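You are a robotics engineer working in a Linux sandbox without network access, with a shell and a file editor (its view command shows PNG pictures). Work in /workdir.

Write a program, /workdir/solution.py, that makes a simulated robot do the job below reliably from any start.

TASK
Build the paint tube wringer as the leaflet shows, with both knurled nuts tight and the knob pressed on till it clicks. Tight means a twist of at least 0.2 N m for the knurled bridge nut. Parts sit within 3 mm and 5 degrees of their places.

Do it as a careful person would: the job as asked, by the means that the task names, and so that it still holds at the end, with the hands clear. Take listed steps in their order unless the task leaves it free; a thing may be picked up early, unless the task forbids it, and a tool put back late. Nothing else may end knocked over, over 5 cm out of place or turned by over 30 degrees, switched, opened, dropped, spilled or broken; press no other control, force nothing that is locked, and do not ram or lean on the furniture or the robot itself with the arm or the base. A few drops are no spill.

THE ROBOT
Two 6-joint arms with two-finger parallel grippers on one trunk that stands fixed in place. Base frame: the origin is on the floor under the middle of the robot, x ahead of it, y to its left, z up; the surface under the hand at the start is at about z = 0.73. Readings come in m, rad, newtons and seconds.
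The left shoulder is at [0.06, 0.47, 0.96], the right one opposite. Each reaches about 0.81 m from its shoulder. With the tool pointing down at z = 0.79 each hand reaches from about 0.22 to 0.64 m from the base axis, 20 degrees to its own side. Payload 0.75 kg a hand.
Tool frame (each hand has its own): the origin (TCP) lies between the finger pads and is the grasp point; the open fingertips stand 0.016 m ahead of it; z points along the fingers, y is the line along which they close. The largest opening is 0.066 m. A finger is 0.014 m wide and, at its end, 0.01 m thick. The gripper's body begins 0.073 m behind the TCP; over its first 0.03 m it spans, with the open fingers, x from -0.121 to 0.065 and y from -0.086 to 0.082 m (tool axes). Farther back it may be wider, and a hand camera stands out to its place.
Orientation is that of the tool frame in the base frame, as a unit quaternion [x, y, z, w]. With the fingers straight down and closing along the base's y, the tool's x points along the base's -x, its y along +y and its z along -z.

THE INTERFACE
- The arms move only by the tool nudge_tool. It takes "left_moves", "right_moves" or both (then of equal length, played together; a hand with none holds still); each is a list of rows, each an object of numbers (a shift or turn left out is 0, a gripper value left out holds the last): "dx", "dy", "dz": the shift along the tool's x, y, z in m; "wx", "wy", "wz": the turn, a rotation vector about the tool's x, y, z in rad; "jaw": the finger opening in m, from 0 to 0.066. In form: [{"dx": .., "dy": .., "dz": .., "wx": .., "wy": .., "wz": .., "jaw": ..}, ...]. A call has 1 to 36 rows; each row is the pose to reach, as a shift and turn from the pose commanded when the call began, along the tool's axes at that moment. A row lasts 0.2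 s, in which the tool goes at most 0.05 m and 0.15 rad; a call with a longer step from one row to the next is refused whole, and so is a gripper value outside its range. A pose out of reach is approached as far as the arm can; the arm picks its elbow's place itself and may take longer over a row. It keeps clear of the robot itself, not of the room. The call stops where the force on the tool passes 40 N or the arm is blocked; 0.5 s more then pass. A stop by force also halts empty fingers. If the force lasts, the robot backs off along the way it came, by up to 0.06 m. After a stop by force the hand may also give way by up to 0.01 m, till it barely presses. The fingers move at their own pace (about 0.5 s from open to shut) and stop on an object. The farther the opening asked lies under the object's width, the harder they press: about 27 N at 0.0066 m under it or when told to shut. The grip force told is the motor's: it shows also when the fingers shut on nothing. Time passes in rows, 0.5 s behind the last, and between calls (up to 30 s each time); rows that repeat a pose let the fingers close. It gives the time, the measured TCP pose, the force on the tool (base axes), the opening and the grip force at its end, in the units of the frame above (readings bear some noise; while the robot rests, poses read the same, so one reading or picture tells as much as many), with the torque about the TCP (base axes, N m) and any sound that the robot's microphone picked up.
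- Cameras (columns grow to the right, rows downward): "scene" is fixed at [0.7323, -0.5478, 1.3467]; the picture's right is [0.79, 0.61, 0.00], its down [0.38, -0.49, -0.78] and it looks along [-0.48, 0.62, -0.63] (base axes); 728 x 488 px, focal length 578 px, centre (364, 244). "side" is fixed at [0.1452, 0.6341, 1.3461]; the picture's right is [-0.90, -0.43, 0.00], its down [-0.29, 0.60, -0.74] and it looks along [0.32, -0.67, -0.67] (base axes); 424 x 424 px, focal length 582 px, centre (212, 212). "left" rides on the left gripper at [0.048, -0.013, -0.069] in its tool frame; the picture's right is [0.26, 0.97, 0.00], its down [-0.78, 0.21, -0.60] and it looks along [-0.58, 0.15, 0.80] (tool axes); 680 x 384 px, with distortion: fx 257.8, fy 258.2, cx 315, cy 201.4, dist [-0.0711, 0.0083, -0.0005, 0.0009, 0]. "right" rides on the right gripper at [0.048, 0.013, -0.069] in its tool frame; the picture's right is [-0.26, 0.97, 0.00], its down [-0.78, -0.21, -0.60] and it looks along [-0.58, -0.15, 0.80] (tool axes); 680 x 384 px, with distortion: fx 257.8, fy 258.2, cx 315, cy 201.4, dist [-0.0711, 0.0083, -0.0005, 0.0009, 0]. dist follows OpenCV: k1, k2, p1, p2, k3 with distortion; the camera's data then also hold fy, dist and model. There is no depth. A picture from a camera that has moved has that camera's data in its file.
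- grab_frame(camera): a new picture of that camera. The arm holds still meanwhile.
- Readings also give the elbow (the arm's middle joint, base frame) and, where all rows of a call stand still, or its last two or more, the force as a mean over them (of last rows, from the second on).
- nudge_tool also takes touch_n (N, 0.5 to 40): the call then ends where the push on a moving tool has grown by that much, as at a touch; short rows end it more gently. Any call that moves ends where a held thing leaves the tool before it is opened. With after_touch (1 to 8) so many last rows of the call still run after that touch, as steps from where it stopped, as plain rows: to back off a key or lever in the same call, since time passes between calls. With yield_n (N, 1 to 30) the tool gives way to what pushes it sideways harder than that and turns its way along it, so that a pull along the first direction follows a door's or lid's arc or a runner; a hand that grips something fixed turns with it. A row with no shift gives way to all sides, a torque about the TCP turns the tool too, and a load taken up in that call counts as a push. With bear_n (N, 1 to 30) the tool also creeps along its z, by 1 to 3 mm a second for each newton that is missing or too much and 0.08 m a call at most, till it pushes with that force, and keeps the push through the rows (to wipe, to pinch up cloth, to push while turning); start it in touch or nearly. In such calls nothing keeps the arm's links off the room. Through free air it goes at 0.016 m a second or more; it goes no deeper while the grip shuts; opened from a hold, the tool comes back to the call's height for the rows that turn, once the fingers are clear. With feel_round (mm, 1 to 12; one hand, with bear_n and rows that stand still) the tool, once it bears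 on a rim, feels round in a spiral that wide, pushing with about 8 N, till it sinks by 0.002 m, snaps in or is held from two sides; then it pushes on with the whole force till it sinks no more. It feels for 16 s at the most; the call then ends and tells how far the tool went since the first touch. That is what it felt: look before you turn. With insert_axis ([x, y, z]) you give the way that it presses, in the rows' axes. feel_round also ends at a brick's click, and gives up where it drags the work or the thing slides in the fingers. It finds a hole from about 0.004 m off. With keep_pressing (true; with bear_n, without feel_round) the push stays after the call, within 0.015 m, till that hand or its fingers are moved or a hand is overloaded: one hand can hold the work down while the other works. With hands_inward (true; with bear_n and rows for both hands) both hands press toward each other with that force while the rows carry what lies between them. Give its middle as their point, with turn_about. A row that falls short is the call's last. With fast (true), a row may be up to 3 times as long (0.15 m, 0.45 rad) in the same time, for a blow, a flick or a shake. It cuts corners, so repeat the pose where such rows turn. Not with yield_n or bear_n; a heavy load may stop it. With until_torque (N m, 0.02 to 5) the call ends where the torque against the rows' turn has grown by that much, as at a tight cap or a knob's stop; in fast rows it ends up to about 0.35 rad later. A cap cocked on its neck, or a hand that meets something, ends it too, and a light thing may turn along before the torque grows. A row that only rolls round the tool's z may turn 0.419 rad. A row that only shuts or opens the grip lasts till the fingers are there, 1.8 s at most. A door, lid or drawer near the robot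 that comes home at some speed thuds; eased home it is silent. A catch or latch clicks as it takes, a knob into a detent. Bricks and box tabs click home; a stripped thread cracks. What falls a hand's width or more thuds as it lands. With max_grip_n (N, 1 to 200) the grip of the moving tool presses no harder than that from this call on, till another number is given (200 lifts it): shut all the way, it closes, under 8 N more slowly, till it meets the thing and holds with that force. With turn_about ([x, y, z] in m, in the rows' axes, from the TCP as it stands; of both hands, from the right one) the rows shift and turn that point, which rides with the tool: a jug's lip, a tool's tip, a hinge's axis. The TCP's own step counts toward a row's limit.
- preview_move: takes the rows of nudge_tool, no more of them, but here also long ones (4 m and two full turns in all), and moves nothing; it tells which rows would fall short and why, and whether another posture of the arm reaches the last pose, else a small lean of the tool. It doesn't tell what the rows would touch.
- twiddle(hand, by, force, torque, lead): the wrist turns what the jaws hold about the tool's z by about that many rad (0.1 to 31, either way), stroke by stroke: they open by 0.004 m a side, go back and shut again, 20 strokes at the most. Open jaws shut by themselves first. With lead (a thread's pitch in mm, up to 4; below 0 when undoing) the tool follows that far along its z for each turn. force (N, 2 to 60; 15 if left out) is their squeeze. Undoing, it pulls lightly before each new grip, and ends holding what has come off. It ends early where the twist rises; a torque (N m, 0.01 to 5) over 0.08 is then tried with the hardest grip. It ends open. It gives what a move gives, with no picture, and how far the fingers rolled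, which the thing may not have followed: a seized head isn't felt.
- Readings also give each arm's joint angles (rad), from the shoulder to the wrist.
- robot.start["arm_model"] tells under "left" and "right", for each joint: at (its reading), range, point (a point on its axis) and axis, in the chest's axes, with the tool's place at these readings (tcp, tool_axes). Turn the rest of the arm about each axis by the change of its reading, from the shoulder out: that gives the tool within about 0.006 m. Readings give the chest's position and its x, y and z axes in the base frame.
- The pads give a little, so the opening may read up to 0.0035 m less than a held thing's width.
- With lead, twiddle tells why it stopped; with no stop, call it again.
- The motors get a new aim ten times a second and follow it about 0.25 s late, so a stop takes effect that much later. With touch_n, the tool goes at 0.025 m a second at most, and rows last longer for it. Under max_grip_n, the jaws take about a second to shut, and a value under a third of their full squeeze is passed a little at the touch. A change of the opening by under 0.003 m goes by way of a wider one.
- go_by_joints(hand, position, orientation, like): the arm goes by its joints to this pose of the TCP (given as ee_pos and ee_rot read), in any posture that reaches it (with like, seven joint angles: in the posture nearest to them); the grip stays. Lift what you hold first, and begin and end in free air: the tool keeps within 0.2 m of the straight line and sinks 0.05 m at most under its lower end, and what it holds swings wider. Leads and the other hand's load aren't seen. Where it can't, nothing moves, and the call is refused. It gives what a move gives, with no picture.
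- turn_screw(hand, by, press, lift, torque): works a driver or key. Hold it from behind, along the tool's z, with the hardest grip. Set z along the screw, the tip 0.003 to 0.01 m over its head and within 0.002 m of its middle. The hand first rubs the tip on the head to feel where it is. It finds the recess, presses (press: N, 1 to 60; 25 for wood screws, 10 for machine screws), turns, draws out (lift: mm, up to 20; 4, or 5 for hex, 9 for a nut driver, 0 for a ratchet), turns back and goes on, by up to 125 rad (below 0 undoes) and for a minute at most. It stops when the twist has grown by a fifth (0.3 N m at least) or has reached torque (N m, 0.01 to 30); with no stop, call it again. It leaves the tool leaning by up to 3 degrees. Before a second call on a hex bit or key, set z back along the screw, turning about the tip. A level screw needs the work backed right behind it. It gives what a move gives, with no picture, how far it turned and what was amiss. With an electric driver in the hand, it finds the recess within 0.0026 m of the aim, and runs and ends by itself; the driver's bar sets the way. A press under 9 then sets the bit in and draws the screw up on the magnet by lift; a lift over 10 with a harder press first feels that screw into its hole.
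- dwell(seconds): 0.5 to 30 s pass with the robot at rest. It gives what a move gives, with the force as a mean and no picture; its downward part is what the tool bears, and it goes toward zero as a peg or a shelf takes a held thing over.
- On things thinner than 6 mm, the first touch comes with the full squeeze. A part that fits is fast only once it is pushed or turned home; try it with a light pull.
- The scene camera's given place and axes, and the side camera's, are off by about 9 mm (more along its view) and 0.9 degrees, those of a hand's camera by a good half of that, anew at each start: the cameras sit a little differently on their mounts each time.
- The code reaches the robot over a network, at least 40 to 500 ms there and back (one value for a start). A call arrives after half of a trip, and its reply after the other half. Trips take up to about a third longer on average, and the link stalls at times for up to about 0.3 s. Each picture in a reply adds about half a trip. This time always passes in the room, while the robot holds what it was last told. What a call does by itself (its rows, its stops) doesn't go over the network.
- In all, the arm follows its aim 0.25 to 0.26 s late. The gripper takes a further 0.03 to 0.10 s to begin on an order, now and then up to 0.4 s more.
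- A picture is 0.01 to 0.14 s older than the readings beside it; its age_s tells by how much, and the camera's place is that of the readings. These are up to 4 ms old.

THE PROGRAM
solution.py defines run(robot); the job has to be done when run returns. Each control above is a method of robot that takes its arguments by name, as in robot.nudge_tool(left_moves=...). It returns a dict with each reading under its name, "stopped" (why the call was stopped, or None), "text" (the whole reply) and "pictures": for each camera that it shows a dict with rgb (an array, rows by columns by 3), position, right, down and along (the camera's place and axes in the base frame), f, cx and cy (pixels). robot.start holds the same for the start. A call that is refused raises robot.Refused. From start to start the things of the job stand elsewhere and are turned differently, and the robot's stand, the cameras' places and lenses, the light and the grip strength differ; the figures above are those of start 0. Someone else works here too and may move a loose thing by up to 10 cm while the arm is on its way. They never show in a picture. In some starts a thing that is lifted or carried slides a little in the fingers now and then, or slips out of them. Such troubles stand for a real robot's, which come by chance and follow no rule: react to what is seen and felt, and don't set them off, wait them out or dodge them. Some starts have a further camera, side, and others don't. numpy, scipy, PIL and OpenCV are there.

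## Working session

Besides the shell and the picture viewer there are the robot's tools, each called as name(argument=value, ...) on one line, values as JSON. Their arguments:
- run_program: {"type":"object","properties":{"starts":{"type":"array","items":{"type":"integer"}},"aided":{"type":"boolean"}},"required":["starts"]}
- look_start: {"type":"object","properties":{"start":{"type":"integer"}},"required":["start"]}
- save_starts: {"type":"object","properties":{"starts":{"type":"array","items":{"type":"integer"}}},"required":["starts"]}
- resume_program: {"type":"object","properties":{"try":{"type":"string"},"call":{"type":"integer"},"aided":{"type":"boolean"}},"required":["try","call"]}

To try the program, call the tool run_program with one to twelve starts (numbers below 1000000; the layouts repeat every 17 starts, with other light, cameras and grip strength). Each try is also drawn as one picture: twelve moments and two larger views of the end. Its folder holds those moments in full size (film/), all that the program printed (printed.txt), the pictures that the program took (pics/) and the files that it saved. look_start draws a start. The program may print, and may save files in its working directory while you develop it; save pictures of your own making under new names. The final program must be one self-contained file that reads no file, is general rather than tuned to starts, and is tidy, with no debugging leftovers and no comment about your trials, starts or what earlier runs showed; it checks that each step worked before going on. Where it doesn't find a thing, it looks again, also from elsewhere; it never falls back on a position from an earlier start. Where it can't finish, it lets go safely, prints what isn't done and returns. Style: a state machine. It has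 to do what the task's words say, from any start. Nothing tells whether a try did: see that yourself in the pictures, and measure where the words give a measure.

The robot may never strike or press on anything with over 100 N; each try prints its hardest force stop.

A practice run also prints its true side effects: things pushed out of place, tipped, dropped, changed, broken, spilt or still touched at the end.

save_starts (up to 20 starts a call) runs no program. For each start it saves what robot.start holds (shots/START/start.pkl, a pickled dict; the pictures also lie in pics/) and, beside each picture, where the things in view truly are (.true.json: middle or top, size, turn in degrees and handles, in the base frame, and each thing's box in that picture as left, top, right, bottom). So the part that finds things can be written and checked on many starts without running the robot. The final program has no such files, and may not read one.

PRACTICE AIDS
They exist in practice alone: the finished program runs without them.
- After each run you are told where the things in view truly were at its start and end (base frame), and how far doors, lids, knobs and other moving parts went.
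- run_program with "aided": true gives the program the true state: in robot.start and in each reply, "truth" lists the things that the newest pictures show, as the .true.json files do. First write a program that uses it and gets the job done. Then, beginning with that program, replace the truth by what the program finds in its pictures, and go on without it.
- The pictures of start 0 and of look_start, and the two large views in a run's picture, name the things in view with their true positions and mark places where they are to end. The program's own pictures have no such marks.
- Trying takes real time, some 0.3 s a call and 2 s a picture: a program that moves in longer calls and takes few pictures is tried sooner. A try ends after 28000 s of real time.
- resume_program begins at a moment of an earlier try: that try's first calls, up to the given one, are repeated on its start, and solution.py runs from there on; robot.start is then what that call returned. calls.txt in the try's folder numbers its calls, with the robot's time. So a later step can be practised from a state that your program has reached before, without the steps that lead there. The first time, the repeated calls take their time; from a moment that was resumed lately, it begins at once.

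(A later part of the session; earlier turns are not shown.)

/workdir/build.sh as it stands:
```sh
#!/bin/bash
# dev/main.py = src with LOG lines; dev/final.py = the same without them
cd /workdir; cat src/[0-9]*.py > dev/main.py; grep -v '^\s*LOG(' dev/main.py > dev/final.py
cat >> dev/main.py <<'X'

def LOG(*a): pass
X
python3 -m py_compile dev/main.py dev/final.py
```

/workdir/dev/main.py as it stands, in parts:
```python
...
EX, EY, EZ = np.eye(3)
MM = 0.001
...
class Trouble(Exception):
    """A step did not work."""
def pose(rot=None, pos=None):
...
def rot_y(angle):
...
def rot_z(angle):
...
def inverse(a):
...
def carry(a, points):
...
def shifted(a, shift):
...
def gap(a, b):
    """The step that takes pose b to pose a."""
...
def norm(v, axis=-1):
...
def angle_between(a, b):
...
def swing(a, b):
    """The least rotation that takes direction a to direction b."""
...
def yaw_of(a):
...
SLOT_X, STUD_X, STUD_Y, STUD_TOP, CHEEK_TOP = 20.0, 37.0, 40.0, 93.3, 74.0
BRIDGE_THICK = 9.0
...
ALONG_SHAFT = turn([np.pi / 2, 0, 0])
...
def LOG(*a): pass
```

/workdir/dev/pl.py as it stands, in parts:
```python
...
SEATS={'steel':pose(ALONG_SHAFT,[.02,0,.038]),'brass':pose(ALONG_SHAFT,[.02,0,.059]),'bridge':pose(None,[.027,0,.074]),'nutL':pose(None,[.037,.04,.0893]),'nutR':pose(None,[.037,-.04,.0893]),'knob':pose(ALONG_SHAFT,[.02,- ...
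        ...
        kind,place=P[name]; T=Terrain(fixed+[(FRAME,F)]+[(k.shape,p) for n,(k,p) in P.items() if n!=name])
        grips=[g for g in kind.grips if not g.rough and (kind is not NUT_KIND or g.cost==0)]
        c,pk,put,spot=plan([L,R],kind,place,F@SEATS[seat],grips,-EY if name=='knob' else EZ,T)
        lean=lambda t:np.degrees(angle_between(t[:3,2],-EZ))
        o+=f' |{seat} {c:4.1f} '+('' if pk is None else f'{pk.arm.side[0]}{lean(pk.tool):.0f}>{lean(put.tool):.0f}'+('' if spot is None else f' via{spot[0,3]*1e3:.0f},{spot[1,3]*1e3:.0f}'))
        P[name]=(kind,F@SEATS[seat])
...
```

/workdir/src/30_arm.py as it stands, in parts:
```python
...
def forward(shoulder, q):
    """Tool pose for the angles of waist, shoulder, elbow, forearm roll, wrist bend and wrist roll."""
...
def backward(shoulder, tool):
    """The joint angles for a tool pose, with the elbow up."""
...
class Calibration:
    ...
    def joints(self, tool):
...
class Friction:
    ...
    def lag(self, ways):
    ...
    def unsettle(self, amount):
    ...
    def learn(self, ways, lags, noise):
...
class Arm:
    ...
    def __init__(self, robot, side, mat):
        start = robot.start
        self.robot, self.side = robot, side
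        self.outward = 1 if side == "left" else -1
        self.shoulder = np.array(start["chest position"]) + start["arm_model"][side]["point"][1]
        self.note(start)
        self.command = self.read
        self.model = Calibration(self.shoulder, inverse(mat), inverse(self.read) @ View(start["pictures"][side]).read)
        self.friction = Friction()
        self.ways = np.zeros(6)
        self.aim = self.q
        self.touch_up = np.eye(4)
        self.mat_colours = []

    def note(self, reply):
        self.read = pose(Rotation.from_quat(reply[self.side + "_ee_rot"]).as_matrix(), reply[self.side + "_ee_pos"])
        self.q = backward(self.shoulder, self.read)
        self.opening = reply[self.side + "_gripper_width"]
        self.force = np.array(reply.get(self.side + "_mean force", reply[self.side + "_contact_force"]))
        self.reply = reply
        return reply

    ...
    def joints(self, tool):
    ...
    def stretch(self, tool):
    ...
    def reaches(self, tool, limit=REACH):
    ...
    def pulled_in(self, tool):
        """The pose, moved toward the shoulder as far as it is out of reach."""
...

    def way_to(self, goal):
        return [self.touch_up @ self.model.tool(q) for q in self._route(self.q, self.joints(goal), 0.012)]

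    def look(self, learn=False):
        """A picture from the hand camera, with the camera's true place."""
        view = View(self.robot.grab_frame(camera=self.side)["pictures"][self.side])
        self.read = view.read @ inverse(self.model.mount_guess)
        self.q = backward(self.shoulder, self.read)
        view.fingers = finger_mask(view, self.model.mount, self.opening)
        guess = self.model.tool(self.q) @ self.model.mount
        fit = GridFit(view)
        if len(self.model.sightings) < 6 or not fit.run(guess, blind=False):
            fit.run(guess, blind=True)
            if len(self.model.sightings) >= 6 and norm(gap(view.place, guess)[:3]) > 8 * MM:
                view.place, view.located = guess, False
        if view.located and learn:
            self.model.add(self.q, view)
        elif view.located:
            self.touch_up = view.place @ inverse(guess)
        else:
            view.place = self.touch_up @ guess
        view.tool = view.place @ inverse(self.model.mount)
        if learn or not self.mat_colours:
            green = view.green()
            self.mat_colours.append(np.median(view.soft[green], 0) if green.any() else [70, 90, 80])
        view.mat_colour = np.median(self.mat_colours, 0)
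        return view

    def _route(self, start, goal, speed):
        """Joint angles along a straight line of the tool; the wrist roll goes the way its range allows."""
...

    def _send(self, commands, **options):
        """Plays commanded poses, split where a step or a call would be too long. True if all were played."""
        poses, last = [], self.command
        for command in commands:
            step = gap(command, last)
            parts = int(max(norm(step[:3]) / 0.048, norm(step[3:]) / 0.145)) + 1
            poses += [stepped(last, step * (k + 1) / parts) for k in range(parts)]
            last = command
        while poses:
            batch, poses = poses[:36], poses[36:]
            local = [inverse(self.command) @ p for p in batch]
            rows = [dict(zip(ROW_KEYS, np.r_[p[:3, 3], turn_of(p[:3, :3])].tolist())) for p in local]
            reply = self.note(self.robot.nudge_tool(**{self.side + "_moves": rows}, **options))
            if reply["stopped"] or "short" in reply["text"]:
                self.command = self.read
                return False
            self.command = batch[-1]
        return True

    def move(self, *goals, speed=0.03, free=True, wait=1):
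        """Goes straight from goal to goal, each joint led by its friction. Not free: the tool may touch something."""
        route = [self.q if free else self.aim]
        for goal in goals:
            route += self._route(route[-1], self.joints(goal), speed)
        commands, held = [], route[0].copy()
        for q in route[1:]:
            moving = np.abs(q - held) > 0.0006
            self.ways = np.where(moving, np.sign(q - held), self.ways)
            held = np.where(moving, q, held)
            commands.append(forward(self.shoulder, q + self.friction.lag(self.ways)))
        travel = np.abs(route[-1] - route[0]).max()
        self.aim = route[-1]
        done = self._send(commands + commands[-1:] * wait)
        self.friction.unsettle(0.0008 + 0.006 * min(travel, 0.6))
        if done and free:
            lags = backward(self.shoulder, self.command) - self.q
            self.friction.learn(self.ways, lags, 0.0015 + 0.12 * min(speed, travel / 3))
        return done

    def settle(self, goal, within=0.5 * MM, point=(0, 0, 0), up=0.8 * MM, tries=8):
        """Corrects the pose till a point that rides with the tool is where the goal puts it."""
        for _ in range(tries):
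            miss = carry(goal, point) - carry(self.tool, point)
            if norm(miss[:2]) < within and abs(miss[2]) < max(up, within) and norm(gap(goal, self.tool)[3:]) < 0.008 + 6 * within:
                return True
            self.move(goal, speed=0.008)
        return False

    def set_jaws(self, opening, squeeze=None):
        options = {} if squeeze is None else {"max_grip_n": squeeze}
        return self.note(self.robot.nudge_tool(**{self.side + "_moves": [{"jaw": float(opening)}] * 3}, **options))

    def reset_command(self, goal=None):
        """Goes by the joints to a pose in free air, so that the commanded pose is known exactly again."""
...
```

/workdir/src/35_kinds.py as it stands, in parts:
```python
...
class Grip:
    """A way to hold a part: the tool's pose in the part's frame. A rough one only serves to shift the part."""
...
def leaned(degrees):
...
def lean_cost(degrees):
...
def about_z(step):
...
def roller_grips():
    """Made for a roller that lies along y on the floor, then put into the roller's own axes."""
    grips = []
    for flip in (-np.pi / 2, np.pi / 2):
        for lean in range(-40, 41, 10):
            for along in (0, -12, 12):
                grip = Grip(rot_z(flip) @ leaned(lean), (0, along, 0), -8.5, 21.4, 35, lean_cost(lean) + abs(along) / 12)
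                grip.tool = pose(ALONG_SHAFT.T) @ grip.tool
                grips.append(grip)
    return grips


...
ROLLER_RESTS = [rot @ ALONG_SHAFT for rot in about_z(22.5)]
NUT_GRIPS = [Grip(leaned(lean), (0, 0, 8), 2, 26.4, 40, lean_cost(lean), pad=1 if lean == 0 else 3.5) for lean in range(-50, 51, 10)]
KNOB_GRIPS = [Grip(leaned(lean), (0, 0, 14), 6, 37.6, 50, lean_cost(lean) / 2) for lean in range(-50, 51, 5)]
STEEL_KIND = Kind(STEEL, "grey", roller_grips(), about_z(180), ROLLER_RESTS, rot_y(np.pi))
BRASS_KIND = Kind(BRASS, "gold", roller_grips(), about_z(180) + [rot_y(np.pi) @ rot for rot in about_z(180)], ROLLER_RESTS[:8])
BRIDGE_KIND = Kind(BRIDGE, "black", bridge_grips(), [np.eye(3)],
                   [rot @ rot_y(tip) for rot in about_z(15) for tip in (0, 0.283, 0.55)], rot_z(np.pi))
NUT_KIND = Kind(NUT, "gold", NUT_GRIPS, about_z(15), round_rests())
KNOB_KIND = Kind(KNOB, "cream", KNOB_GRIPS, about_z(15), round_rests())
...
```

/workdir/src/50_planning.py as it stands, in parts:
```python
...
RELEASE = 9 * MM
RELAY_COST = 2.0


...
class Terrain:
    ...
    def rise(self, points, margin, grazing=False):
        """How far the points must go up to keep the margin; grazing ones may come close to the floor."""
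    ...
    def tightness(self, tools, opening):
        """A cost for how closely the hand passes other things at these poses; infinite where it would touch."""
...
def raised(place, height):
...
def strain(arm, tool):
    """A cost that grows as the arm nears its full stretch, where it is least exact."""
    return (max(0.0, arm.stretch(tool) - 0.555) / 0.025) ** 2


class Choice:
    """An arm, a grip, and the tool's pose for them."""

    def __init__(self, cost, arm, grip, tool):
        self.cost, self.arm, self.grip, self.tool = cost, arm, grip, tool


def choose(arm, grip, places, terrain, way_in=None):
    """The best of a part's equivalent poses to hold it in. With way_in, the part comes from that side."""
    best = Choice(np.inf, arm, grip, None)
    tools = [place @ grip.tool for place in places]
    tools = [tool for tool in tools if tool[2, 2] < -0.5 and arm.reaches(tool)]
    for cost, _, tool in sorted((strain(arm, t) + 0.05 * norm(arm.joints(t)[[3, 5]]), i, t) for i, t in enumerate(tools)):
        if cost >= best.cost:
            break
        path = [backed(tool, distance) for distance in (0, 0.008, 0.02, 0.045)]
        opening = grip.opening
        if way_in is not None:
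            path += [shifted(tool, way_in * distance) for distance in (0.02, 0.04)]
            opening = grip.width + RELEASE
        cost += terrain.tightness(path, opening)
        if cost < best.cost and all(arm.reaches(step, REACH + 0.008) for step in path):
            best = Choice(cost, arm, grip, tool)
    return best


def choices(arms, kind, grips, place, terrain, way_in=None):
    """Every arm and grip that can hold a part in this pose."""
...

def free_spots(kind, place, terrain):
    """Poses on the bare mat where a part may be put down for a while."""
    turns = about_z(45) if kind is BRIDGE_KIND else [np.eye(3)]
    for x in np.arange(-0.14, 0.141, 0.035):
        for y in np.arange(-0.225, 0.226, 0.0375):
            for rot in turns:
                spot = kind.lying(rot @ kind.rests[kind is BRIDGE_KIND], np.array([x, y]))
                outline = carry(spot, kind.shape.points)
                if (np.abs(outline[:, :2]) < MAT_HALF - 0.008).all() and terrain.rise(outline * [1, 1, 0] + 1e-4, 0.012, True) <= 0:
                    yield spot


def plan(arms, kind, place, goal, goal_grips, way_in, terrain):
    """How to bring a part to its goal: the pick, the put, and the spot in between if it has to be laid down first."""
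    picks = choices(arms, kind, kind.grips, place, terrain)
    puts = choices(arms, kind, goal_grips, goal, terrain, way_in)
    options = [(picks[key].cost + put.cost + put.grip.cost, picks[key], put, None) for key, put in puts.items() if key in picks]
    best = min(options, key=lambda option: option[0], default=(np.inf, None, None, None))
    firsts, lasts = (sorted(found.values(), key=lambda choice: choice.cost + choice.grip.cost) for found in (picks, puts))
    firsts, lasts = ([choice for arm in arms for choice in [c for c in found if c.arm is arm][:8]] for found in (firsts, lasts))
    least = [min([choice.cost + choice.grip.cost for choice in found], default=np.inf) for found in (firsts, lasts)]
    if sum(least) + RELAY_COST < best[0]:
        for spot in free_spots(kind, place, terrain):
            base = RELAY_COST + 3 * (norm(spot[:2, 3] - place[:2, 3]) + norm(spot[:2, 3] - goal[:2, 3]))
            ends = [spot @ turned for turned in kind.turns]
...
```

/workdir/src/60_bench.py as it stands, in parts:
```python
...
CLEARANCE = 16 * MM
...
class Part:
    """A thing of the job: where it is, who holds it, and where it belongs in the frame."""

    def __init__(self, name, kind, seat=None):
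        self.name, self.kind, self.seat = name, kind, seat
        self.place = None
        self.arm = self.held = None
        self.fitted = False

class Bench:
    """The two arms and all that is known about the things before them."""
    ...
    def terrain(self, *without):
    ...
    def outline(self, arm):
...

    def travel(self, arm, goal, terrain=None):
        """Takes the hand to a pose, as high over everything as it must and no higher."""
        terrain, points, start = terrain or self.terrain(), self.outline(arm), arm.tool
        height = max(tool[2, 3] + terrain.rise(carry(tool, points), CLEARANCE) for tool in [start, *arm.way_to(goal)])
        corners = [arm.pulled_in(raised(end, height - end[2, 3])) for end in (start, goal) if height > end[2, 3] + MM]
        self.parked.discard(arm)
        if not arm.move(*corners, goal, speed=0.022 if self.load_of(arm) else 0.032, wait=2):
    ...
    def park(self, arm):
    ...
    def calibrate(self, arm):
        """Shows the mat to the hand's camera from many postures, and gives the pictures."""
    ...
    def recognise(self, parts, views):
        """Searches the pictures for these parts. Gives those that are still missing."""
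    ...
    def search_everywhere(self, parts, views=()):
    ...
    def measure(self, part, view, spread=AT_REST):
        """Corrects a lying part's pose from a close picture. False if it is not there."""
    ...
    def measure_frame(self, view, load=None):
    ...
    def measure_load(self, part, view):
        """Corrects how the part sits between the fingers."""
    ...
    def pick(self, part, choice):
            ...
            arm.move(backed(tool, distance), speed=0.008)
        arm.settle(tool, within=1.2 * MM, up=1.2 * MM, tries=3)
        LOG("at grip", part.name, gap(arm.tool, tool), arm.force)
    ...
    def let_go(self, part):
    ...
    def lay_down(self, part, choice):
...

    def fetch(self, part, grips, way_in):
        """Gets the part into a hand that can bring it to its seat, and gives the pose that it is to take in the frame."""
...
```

```bash
cd /workdir
python3 - <<'E'
p='/workdir/src/30_arm.py'; s=open(p).read()
i=s.index('    def move(self'); j=s.index('    def settle(self')
s=s[:i]+'''    def follow(self, route, wait=1, **options):
        """Plays joint angles, each joint led by its friction. The first row is where the arm is meant to be now."""
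        commands, held = [], route[0].copy()
        for q in route[1:]:
            moving = np.abs(q - held) > 0.0006
            self.ways = np.where(moving, np.sign(q - held), self.ways)
            held = np.where(moving, q, held)
            commands.append(forward(self.shoulder, q + self.friction.lag(self.ways)))
        self.aim = route[-1]
        self.friction.unsettle(0.0008 + 0.006 * min(np.abs(route[-1] - route[0])[:5].max(), 0.6))
        return self._send(commands + commands[-1:] * wait, **options)

    def move(self, *goals, speed=0.03, free=True, wait=1):
        """Goes straight from goal to goal. Not free: the tool may touch something, so nothing is learnt from its lag."""
        route = self.route(self.q if free else self.aim, goals, speed)
        done = self.follow(route, wait)
        if done and free:
            lags = backward(self.shoulder, self.command) - self.q
            self.friction.learn(self.ways, lags, 0.0015 + 0.12 * min(speed, np.abs(route[-1] - route[0]).max() / 3))
        return done

    def swing_round(self, tools, **options):
        """Carries the tool through closely spaced poses; joints that hardly take part rest in the middle of their play."""
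        route = np.array([self.joints(tool) for tool in tools])
        still = np.ptp(route, axis=0) < 0.005
        route[:, still], self.ways[still] = route[-1, still], 0
        return self.follow(route, **options)

'''+s[j:]
i=s.index('    def way_to(self'); j=s.index('    def look(self')
s=s[:i]+'''    def way_through(self, goals):
        """The tool's poses on the way, and whether the wrist stays clear of its straight position."""
        route = np.array(self.route(self.q, goals, 0.012))
        smooth = route[:, 4].min() > min(0.25, self.q[4] - 0.02) and np.abs(route[:, 3]).max() < 2.3
        return [self.touch_up @ self.model.tool(q) for q in route], smooth

'''+s[j:]
s=s.replace('''    def _send(self''','''    def route(self, start, goals, speed):
        route = [start]
        for goal in goals:
            route += self._route(route[-1], self.joints(goal), speed)
        return route

    def _send(self''')
s=s.replace('''            reply = self.note(self.robot.nudge_tool(**{self.side + "_moves": rows}, **options))
            if reply["stopped"] or "short" in reply["text"]:
                self.command = self.read
                return False''','''            reply = self.note(self.robot.nudge_tool(**{self.side + "_moves": rows}, **options))
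            if reply["stopped"] or "short by" in reply["text"]:
                self.command, self.aim = self.read, self.q
                return False''')
s=s.replace('''        self.reply = reply
        return reply''','''        self.torque = np.array(reply[self.side + "_ft_torque"])
        self.sounds += [line for line in reply.get("text", "").splitlines() if line.startswith("heard")]
        self.reply = reply
        return reply''')
s=s.replace("        self.note(start)\n","        self.sounds = []\n        self.note(start)\n")
s=s.replace('''    def set_jaws(self, opening, squeeze=None):
        options = {} if squeeze is None else {"max_grip_n": squeeze}
        return self.note(self.robot.nudge_tool(**{self.side + "_moves": [{"jaw": float(opening)}] * 3}, **options))''','''    def set_jaws(self, opening):
        self.note(self.robot.nudge_tool(**{self.side + "_moves": [{"jaw": float(opening)}] * 3}))''')
open(p,'w').write(s)

p='/workdir/src/35_kinds.py'; s=open(p).read()
s=s.replace('''            for along in (0, -12, 12):
                grip = Grip(rot_z(flip) @ leaned(lean), (0, along, 0), -8.5, 21.4, 35, lean_cost(lean) + abs(along) / 12)
''','''            for along, depth in ((0, 8.5), (-12, 8.5), (12, 8.5), (0, 5.5), (-12, 5.5), (12, 5.5)):
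                cost = lean_cost(lean) + abs(along) / 12 + (8.5 - depth) / 3
                grip = Grip(rot_z(flip) @ leaned(lean), (0, along, 0), -depth - 0.08 * abs(lean), 21.4, 35, cost)
''')
s=s.replace("for lean in range(-40, 41, 10):","for lean in range(-30, 31, 10):")
s=s.replace("    for flip in (-np.pi / 2, np.pi / 2):\n        for lean in range(-30","    for flip in (-np.pi / 2, np.pi / 2):\n        for lean in range(-30")
s=s.replace('roller_grips(), about_z(180), ROLLER_RESTS','roller_grips(), about_z(10), ROLLER_RESTS')
s=s.replace('about_z(180) + [rot_y(np.pi) @ rot for rot in about_z(180)]','about_z(10) + [rot_y(np.pi) @ rot for rot in about_z(10)]')
open(p,'w').write(s)

p='/workdir/src/50_planning.py'; s=open(p).read()
s=s.replace('''    return (max(0.0, arm.stretch(tool) - 0.555) / 0.025) ** 2
''','''    return (max(0.0, arm.stretch(tool) - 0.555) / 0.025) ** 2


def awkwardness(arm, tool):
    """Strain, jaws that close aslant, and a twisted wrist."""
    return strain(arm, tool) + 6 * tool[2, 1] ** 2 + 0.05 * norm(arm.joints(tool)[[3, 5]])
''')
s=s.replace("(strain(arm, t) + 0.05 * norm(arm.joints(t)[[3, 5]]), i, t)","(awkwardness(arm, t), i, t)")
s=s.replace('''        self.cost, self.arm, self.grip, self.tool = cost, arm, grip, tool
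''','''        self.cost, self.arm, self.grip, self.tool = cost, arm, grip, tool
        self.arc = None
''')
s=s.replace('''def free_spots(''','''def turning_choices(arms, seat, terrain):
    """Every arm and grip that can turn a nut on this seat, each with its longest clockwise arc of angles.
    Where the stud is too far for an upright tool, a leaning one swings round the stud's axis."""
    found = {}
    for arm, grip in ((arm, grip) for arm in arms for grip in NUT_GRIPS if grip.tool[2, 2] < -0.75):
        arcs, roll = [[]], -np.inf
        for angle in -ARC_STEP * np.arange(4 * np.pi / ARC_STEP):
            tool = seat @ pose(rot_z(angle)) @ grip.tool
            fine = arm.reaches(raised(tool, 0.01)) and abs(arm.joints(tool)[5]) < 2.8 and arm.joints(tool)[4] > 0.45
            if not fine or arm.joints(tool)[5] < roll:
                arcs.append([])
            if fine and terrain.tightness([tool], grip.opening) < np.inf:
                arcs[-1].append(angle)
            else:
                arcs.append([])
            roll = arm.joints(tool)[5] if fine else -np.inf
        arc = np.array(max(arcs, key=len))
        if len(arc) > 6:
            tool = seat @ pose(rot_z(arc[0])) @ grip.tool
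            found[arm, grip] = Choice(100 / len(arc) - 2.5 - grip.cost / 2, arm, grip, tool)
            found[arm, grip].arc = arc
    return found


def free_spots(''')
s=s.replace("RELAY_COST = 2.0","RELAY_COST = 2.0\nARC_STEP = 0.135")
s=s.replace('''def plan(arms, kind, place, goal, goal_grips, way_in, terrain):
    """How to bring a part to its goal: the pick, the put, and the spot in between if it has to be laid down first."""
    picks = choices(arms, kind, kind.grips, place, terrain)
    puts = choices(arms, kind, goal_grips, goal, terrain, way_in)
''','''def plan(arms, kind, place, puts, terrain):
    """How to bring a part to one of the puts: the cost, the pick, the put, and the spot in between if it has to be laid down first."""
    picks = choices(arms, kind, kind.grips, place, terrain)
''')
s=s.replace("norm(spot[:2, 3] - goal[:2, 3]))","norm(spot[:2, 3] - lasts[0].tool[:2, 3]))")
open(p,'w').write(s)

p='/workdir/src/60_bench.py'; s=open(p).read()
i=s.index('        terrain, points, start = terrain or'); j=s.index('        self.parked.discard')
s=s[:i]+'''        terrain, points, stops = self.terrain(), self.outline(arm), [arm.tool, goal]
        way, smooth = arm.way_through(stops)
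        if not smooth:
            stops[1:1] = [arm.pulled_in(pose(swing(end[:3, 2], -EZ) @ end[:3, :3], end[:3, 3])) for end in stops]
            way, _ = arm.way_through(stops)
        height = max(tool[2, 3] + terrain.rise(carry(tool, points), CLEARANCE) for tool in way)
        corners = [arm.pulled_in(raised(stop, max(0.0, height - stop[2, 3]))) for k, stop in enumerate(stops)
                   if height > stop[2, 3] + MM or 0 < k < len(stops) - 1]
'''+s[j:]
s=s.replace("def travel(self, arm, goal, terrain=None):","def travel(self, arm, goal):")
i=s.index('    def fetch(')
s=s[:i]+'''    def fetch(self, part, puts):
        """Gets the part into a hand that can fit it, and gives that hand's choice among the puts."""
        for _ in range(6):
            cost, pick, put, spot = plan(self.arms, part.kind, part.place, puts, self.terrain(part))
            LOG("plan", part.name, cost, pick and pick.arm.side, pick and pick.tool, put and put.tool, spot)
            if pick is None:
                raise Trouble(f"no hand can bring the {part.name} to its place")
            if self.pick(part, pick):
                if spot is None:
                    return put
                self.lay_down(part, put)
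        raise Trouble(f"could not get hold of the {part.name}")


'''
s=s.replace('''    def __init__(self, name, kind, seat=None):
        self.name, self.kind, self.seat = name, kind, seat
''','''    def __init__(self, name, kind):
        self.name, self.kind = name, kind
''').replace('"""A thing of the job: where it is, who holds it, and where it belongs in the frame."""','"""A thing of the job: where it is, and who holds it how."""')
s=s.replace("        self.arm = self.held = None\n","        self.arm = self.held = self.width = None\n")
open(p,'w').write(s)
E
cat > src/70_job.py <<'E'
# ---------------------------------------------------------------------------------------------- the job

STEEL_SEAT = pose(ALONG_SHAFT, np.array([SLOT_X, 0, 38]) * MM)
BRASS_SEAT = pose(ALONG_SHAFT, np.array([SLOT_X, 0, 59.5]) * MM)
BRIDGE_SEAT = pose(None, np.array([STUD_X - 10, 0, CHEEK_TOP]) * MM)
NUT_SEATS = [pose(None, np.array([STUD_X, y, CHEEK_TOP + BRIDGE_THICK]) * MM) for y in (STUD_Y, -STUD_Y)]
KNOB_SEAT = pose(ALONG_SHAFT, np.array([SLOT_X, -53.5, 38]) * MM)
THREAD_START, THREAD_PITCH = 6.5 * MM, 1 * MM
SEATED = np.array([2 * MM, 2 * MM, 2 * MM, 0.04, 0.04, 0.04])
ON_STUD = np.array([0.3 * MM, 0.3 * MM, 3 * MM, 0.005, 0.005, 1e-4])
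NUDGES = np.array([[0, 0], [0, 0], [0.8, 0], [-0.8, 0], [0, 0.8], [0, -0.8]]) * MM
TIGHT, AIM_TORQUE, ROLL_FRICTION = 0.22, 0.3, 0.07


class Job:
    """The assembly as a state machine: each state is a method that gives the next state."""

    def __init__(self, robot):
        self.steel, self.brass = Part("steel roller", STEEL_KIND), Part("brass roller", BRASS_KIND)
        self.bridge, self.knob = Part("bridge", BRIDGE_KIND), Part("knob", KNOB_KIND)
        self.nuts = [Part("nut", NUT_KIND), Part("nut", NUT_KIND)]
        self.bench = Bench(robot, [self.steel, self.brass, self.bridge, *self.nuts, self.knob])
        self.tight = [False, False]
        self.troubles = 0

    # ------------------------------------------------------------------ states

    def start(self):
        bench = self.bench
        for arm in bench.arms:
            arm.reset_command()
        views = bench.calibrate(bench.right) + bench.calibrate(bench.left)
        missing = bench.recognise([bench.frame, *bench.parts], views)
        if missing:
            bench.search_everywhere(missing, views)
        return self.fit_steel

    def fit_steel(self):
        self.lower_in(self.steel, STEEL_SEAT, 47 * MM)
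        return self.fit_brass

    def fit_brass(self):
        self.lower_in(self.brass, BRASS_SEAT, 26 * MM)
        return self.fit_bridge

    def fit_bridge(self):
        self.lower_in(self.bridge, BRIDGE_SEAT, (STUD_TOP - CHEEK_TOP) * MM)
        return self.fit_left_nut

    def fit_left_nut(self):
        self.nuts.sort(key=lambda nut: -nut.place[1, 3])
        self.screw_on(0)
        return self.fit_right_nut

    def fit_right_nut(self):
        self.screw_on(1)
        return self.fit_knob

    def fit_knob(self):
        bench, knob = self.bench, self.knob
        way_in = -bench.frame.place[:3, 1]
        goal = shifted(self.at(KNOB_SEAT), way_in * 3 * MM)
        seat = self.take(knob, choices(bench.arms, KNOB_KIND, KNOB_GRIPS, goal, bench.terrain(knob), way_in), KNOB_SEAT)
        arm = knob.arm
        arm.sounds.clear()
        self.thread(knob, seat, -EY, 14.5 * MM, 3 * MM)
        for distance in np.arange(0.5, -9, -1.5) * MM:
            if any("snap" in sound or "click" in sound for sound in arm.sounds):
                break
            self.push(knob, seat, -EY, distance)
        else:
            raise Trouble("the knob did not click")
        self.leave(knob, seat)
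        return self.finish

    def finish(self):
        for arm in self.bench.arms:
            self.bench.park(arm)
        print("The wringer is built.")

    # ------------------------------------------------------------------ putting parts in

    def at(self, seat):
        return self.bench.frame.place @ seat

    def take(self, part, puts, seat):
        """Fetches the part, and gives its seat turned as suits the hand."""
        frame = self.bench.frame.place
        put = self.bench.fetch(part, puts)
        return pose((inverse(frame) @ put.tool @ inverse(put.grip.tool))[:3, :3], seat[:3, 3])

    def tool_for(self, part, seat, offset):
        return self.at(shifted(seat, offset)) @ inverse(part.held)

    def offset(self, part, seat):
        """Where the held part is from its seat, in the frame's axes."""
        return (inverse(self.bench.frame.place) @ part.arm.tool @ part.held)[:3, 3] - seat[:3, 3]

    def check_both(self, part):
        view = part.arm.look()
        self.bench.measure_load(part, view)
        if not self.bench.measure_frame(view, part):
            raise Trouble("the frame is not where it was")

    def push(self, part, seat, way_in, distance, aside=0.0):
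        """Moves the held part to this distance from its seat, and gives how far it stays behind."""
        if not part.arm.move(self.tool_for(part, seat, way_in * distance + aside), speed=0.004, free=False):
            raise Trouble(f"the hand was stopped while fitting the {part.name}")
        LOG("push", distance * 1e3, self.offset(part, seat) * 1e3, part.arm.force)
        return self.offset(part, seat) @ way_in - distance

    def thread(self, part, seat, way_in, entry, end):
        """Lines the held part up before its entry and slides it in as far as end; tries anew where it catches."""
        arm = part.arm
        across = np.array([EX, np.cross(way_in, EX)])
        self.bench.travel(arm, arm.pulled_in(self.tool_for(part, seat, way_in * (entry + 0.02))))
        for nudge in NUDGES @ across:
            arm.move(self.tool_for(part, seat, way_in * (entry + 0.01)), speed=0.006)
            self.check_both(part)
            arm.move(self.tool_for(part, seat, way_in * (entry + 0.006) + nudge), speed=0.006)
            arm.settle(self.tool_for(part, seat, way_in * (entry + 0.003) + nudge), part.held[:3, 3], self.at(pose())[:3, :3] @ way_in)
            LOG("settled", self.offset(part, seat) * 1e3)
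            steps = np.linspace(entry - 2 * MM, end, int((entry - end) / (5 * MM)) + 2)
            if all(self.push(part, seat, way_in, distance, nudge) < 3.2 * MM for distance in steps):
                self.check_both(part)
                tilt = angle_between(part.place[:3, 2], self.at(seat)[:3, 2])
                LOG("threaded", self.offset(part, seat) * 1e3, np.degrees(tilt))
                if self.offset(part, seat) @ way_in < max(end, 0) + 2.5 * MM and tilt < 0.09:
                    return
        raise Trouble(f"the {part.name} does not go into its place")

    def leave(self, part, seat):
        """Lets go, and sees that the part sits in its place."""
        bench, arm = self.bench, part.arm
        bench.let_go(part)
        part.place, part.fitted = self.at(seat), True
        view = arm.look()
        there = bench.measure_frame(view) and bench.measure(part, view, SEATED)
        miss = gap(part.place, self.at(seat))
        if not there or norm(miss[:3]) > 2.8 * MM or angle_between(part.place[:3, 2], self.at(seat)[:3, 2]) > 0.07:
            part.fitted = False
            raise Trouble(f"the {part.name} does not sit in its place")
        part.place = self.at(seat)

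    def lower_in(self, part, seat, entry):
        bench = self.bench
        grips = [grip for grip in part.kind.grips if not grip.rough]
        seat = self.take(part, choices(bench.arms, part.kind, grips, self.at(seat), bench.terrain(part), EZ), seat)
        self.thread(part, seat, EZ, entry, -1 * MM)
        self.leave(part, seat)

    # ------------------------------------------------------------------ nuts

    def screw_on(self, side):
        bench, nut, seat = self.bench, self.nuts[side], NUT_SEATS[side]
        put = bench.fetch(nut, turning_choices(bench.arms, self.at(seat), bench.terrain(nut)))
        arm, arc = put.arm, put.arc
        LOG("arc", len(arc), np.degrees(np.arccos(-put.grip.tool[2, 2])))
        start = raised(seat, THREAD_START) @ pose(rot_z(arc[0]))
        self.thread(nut, start, EZ, (STUD_TOP - CHEEK_TOP - BRIDGE_THICK) * MM - THREAD_START, -1.5 * MM)
        height, unseen = THREAD_START, 0.0
        for _ in range(int(14 * 2 * np.pi / np.ptp(arc)) + 2):
            turned, resisted = self.stroke(arm, seat, arc, np.ptp(arc), until_torque=0.14)
            height, unseen = height - THREAD_PITCH * turned / (2 * np.pi), unseen + turned
            if resisted or unseen > 9 or height < -0.3 * MM:
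                height, unseen = self.nut_height(nut, seat, height, arm), 0.0
            nut.arm, nut.fitted, nut.place = None, True, self.at(raised(seat, max(height, 0)))
            self.grip_again(put, seat, height)
            if resisted and height < 0.9 * MM and self.tighten(put, seat) >= TIGHT:
                self.tight[side] = True
                break
        nut.width, nut.held = put.grip.width, inverse(arm.tool) @ self.at(seat)
        nut.arm = arm
        self.leave(nut, seat)
        if not self.tight[side]:
            raise Trouble("a nut does not get tight")

    def stroke(self, arm, seat, arc, angle, **options):
        """Turns the held nut clockwise about its stud. Gives the angle done, and whether the turn met resistance."""
        start, axis = arm.tool, self.at(seat)
        angles = np.linspace(0, angle, int(angle / ARC_STEP - 1e-6) + 2)
        done = arm.swing_round([axis @ pose(rot_z(-a), [0, 0, -a * THREAD_PITCH / (2 * np.pi)]) @ inverse(axis) @ start for a in angles], **options)
        turned = -yaw_of(arm.tool @ inverse(start))
        LOG("stroke", done, (turned + 0.3) % (2 * np.pi) - 0.3, arm.opening, arm.force, -arm.torque @ arm.tool[:3, 2])
        return (turned + 0.3) % (2 * np.pi) - 0.3, not done

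    def nut_height(self, nut, seat, guess, arm):
        view = arm.look()
        nut.arm, nut.fitted, nut.place = None, True, self.at(raised(seat, max(guess, 0)))
        if not (self.bench.measure_frame(view) and self.bench.measure(nut, view, ON_STUD)):
            nut.fitted = False
            raise Trouble("a nut is not on its stud")
        return nut.place[2, 3] - seat[2, 3]

    def grip_again(self, put, seat, height):
        """Opens, swings back to the start of the arc and takes hold of the nut anew."""
        arm, arc = put.arm, put.arc
        arm.set_jaws(put.grip.opening)
        level = raised(self.at(seat), max(0.0, height - 2 * MM))
        here = arc[0] - (arc[0] + 0.3 - yaw_of(inverse(level) @ arm.tool @ inverse(put.grip.tool))) % (2 * np.pi) + 0.3
        tools = [level @ pose(rot_z(a)) @ put.grip.tool for a in np.linspace(here, arc[0], int(abs(arc[0] - here) / ARC_STEP) + 2)]
        arm.swing_round([arm.tool] + tools)
        point = inverse(put.grip.tool)[:3, 3]
        LOG("back", (carry(arm.tool, point) - carry(tools[-1], point)) * 1e3)
        if not arm.settle(tools[-1], point, within=1.3 * MM, along=1.5 * MM) and norm(gap(arm.tool, tools[-1])[:3]) > 3.5 * MM:
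            raise Trouble("the hand cannot get round the nut")
        arm.set_jaws(0)
        if abs(arm.opening - put.grip.width) > 3.5 * MM:
            raise Trouble("a nut is not on its stud")

    def tighten(self, put, seat):
        """Turns on in small steps till the twist is high or the fingers slip. Gives the highest twist felt."""
        arm, twists = put.arm, []
        for _ in range(min(16, int(np.ptp(put.arc) / 0.07))):
            self.stroke(arm, seat, put.arc, 0.07, wait=2)
            axis = arm.tool[:3, 2]
            twists.append((-arm.torque @ axis - ROLL_FRICTION) / -axis[2])
            if len(twists) > 1 and min(twists[-2:]) > AIM_TORQUE - 0.03:
                break
        LOG("twists", np.array(twists))
        return np.sort(twists)[-2:].mean()


def run(robot):
    job = Job(robot)
    state = job.start
    while state:
        state = state()
E
python3 - <<'E'
p='/workdir/src/30_arm.py'; s=open(p).read()
i=s.index('    def settle(self'); j=s.index('    def set_jaws')
s=s[:i]+'''    def settle(self, goal, point=(0, 0, 0), axis=EZ, within=0.5 * MM, along=1.5 * MM, tries=8):
        """Corrects the pose till a point that rides with the tool is where the goal puts it, across and along an axis."""
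        for left in range(tries, -1, -1):
            miss = carry(goal, point) - carry(self.tool, point)
            if norm(np.cross(miss, axis)) < within and abs(miss @ axis) < along and norm(gap(goal, self.tool)[3:]) < 0.008 + 12 * within:
                return True
            if left:
                self.move(goal, speed=0.008)
        return False

'''+s[j:]
open(p,'w').write(s)
p='/workdir/src/60_bench.py'; s=open(p).read()
s=s.replace("arm.settle(tool, within=1.2 * MM, up=1.2 * MM, tries=3)","arm.settle(tool, within=1.2 * MM, along=1.2 * MM, tries=3)")
open(p,'w').write(s)
p='/workdir/dev/pl.py'; s=open(p).read()
i=s.index("        grips=[g"); j=s.index("        lean=")
s=s[:i]+'''        S={'steel':STEEL_SEAT,'brass':BRASS_SEAT,'bridge':BRIDGE_SEAT,'nutL':NUT_SEATS[0],'nutR':NUT_SEATS[1],'knob':shifted(KNOB_SEAT,[0,-.003,0])}[seat]; SEATS[seat]=S
        puts=turning_choices([L,R],S,T) if kind is NUT_KIND else choices([L,R],kind,[g for g in kind.grips if not g.rough],S,T,-EY if name=='knob' else EZ)
        c,pk,put,spot=plan([L,R],kind,place,puts,T)
'''+s[j:]
s=s.replace("o+=f' |{seat} {c:4.1f} '","o+=f' |{seat[:4]} {c:4.1f} '+(f'a{max([len(p.arc) for p in puts.values()],default=0)} ' if kind is NUT_KIND else '')")
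open(p,'w').write(s)
E
./build.sh; cd dev; python3 pl.py
```

```text
 0 |stee  0.2 l0>0 |bras  0.2 l0>0 |brid  1.4 r21>15 |nutL  inf a0  |nutR  inf a0  |knob  1.2 r35>55 5s
 1 |stee  0.7 l0>10 |bras  0.8 l10>10 |brid  2.2 r34>30 |nutL  inf a0  |nutR  inf a0  |knob  4.8 l20>20 via-105,-37 4s
 2 |stee  0.6 l0>10 |bras  1.0 l10>10 |brid  5.2 r15>22 via-104,-37 |nutL  inf a0  |nutR  inf a0  |knob  inf  3s
 3 |stee  0.3 l10>0 |bras  0.1 l0>0 |brid  7.3 l34>34 via106,112 |nutL  inf a0  |nutR  inf a0  |knob  1.2 r35>55 8s
 4 |stee  0.1 l0>0 |bras  0.1 l0>0 |brid  inf  |nutL  inf a0  |nutR  inf a0  |knob  1.2 r35>55 7s
 5 |stee  0.3 l10>0 |bras  0.1 l0>0 |brid  1.7 l5>0 |nutL  inf a0  |nutR  inf a0  |knob  1.2 r4>55 8s
 6 |stee  0.7 l0>10 |bras  0.8 l10>10 |brid  1.8 r31>30 |nutL  inf a0  |nutR  inf a0  |knob  1.2 r35>55 4s
 7 |stee  3.1 l0>0 via-105,75 |bras  3.3 l0>0 via-105,75 |brid  1.6 r4>0 |nutL  inf a0  |nutR  inf a0  |knob  1.1 r35>55 5s
 8 |stee  0.3 l10>0 |bras  0.1 l0>0 |brid  5.1 r30>30 |nutL  inf a0  |nutR  inf a0  |knob  1.2 r35>55 6s
 9 |stee  0.1 l0>0 |bras  0.1 l0>0 |brid  6.4 r34>34 via-105,-111 |nutL  inf a0  |nutR  inf a0  |knob  3.4 r40>56 4s
10 |stee  0.1 l0>0 |bras  0.1 l0>0 |brid  5.9 l15>15 via-34,-150 |nutL  inf a0  |nutR  inf a0  |knob  3.4 r40>56 4s
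11 |stee  4.0 l20>36 |bras  5.8 l20>28 |brid  2.7 r34>30 |nutL  inf a0  |nutR  inf a0  |knob  1.9 r35>55 4s
12 |stee  0.2 l0>0 |bras  0.2 l0>0 |brid  inf  |nutL  inf a0  |nutR  inf a0  |knob  1.1 r35>55 4s
13 |stee  0.1 l0>0 |bras  0.1 l0>0 |brid  6.2 r19>2 via-70,-114 |nutL  inf a0  |nutR  inf a0  |knob  1.1 r35>55 7s
14 |stee  0.7 l0>10 |bras  0.8 l10>10 |brid  2.1 r33>30 |nutL  inf a0  |nutR  inf a0  |knob  1.1 r35>55 5s
15 |stee  2.1 l0>30 |bras  2.3 l10>14 |brid  3.1 r16>15 |nutL  inf a0  |nutR  inf a0  |knob  1.2 r4>55 3s
16 |stee  0.1 l0>0 |bras  0.1 l0>0 |brid  4.8 r13>16 via-34,-150 |nutL  inf a0  |nutR  inf a0  |knob  4.0 l0>0 via-105,0 4s
```

```bash
cd /workdir; ls; ls src dev; wc -l src/*; cat build.sh
```

```text
build.sh
dev
pics
runs
shots
solution.py
src
start0
v
dev:
__pycache__
base.py
cam.py
data.py
det.py
exp.py
final.py
fr.py
grid.py
harness.py
kin.py
layouts.py
main.py
mont.py
mos.py
pa.py
pl.py
poses.pkl
show.py
tr.py

src:
10_geometry.py
20_camera.py
25_shapes.py
27_parts.py
30_arm.py
35_kinds.py
40_search.py
50_planning.py
60_bench.py
70_job.py
  105 src/10_geometry.py
  280 src/20_camera.py
  142 src/25_shapes.py
   45 src/27_parts.py
  263 src/30_arm.py
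   94 src/35_kinds.py
  106 src/40_search.py
  183 src/50_planning.py
  239 src/60_bench.py
  228 src/70_job.py
 1685 total
#!/bin/bash
# dev/main.py = src with LOG lines; dev/final.py = the same without them
cd /workdir; cat src/[0-9]*.py > dev/main.py; grep -v '^\s*LOG(' dev/main.py > dev/final.py
cat >> dev/main.py <<'X'

def LOG(*a): pass
X
python3 -m py_compile dev/main.py dev/final.py
```

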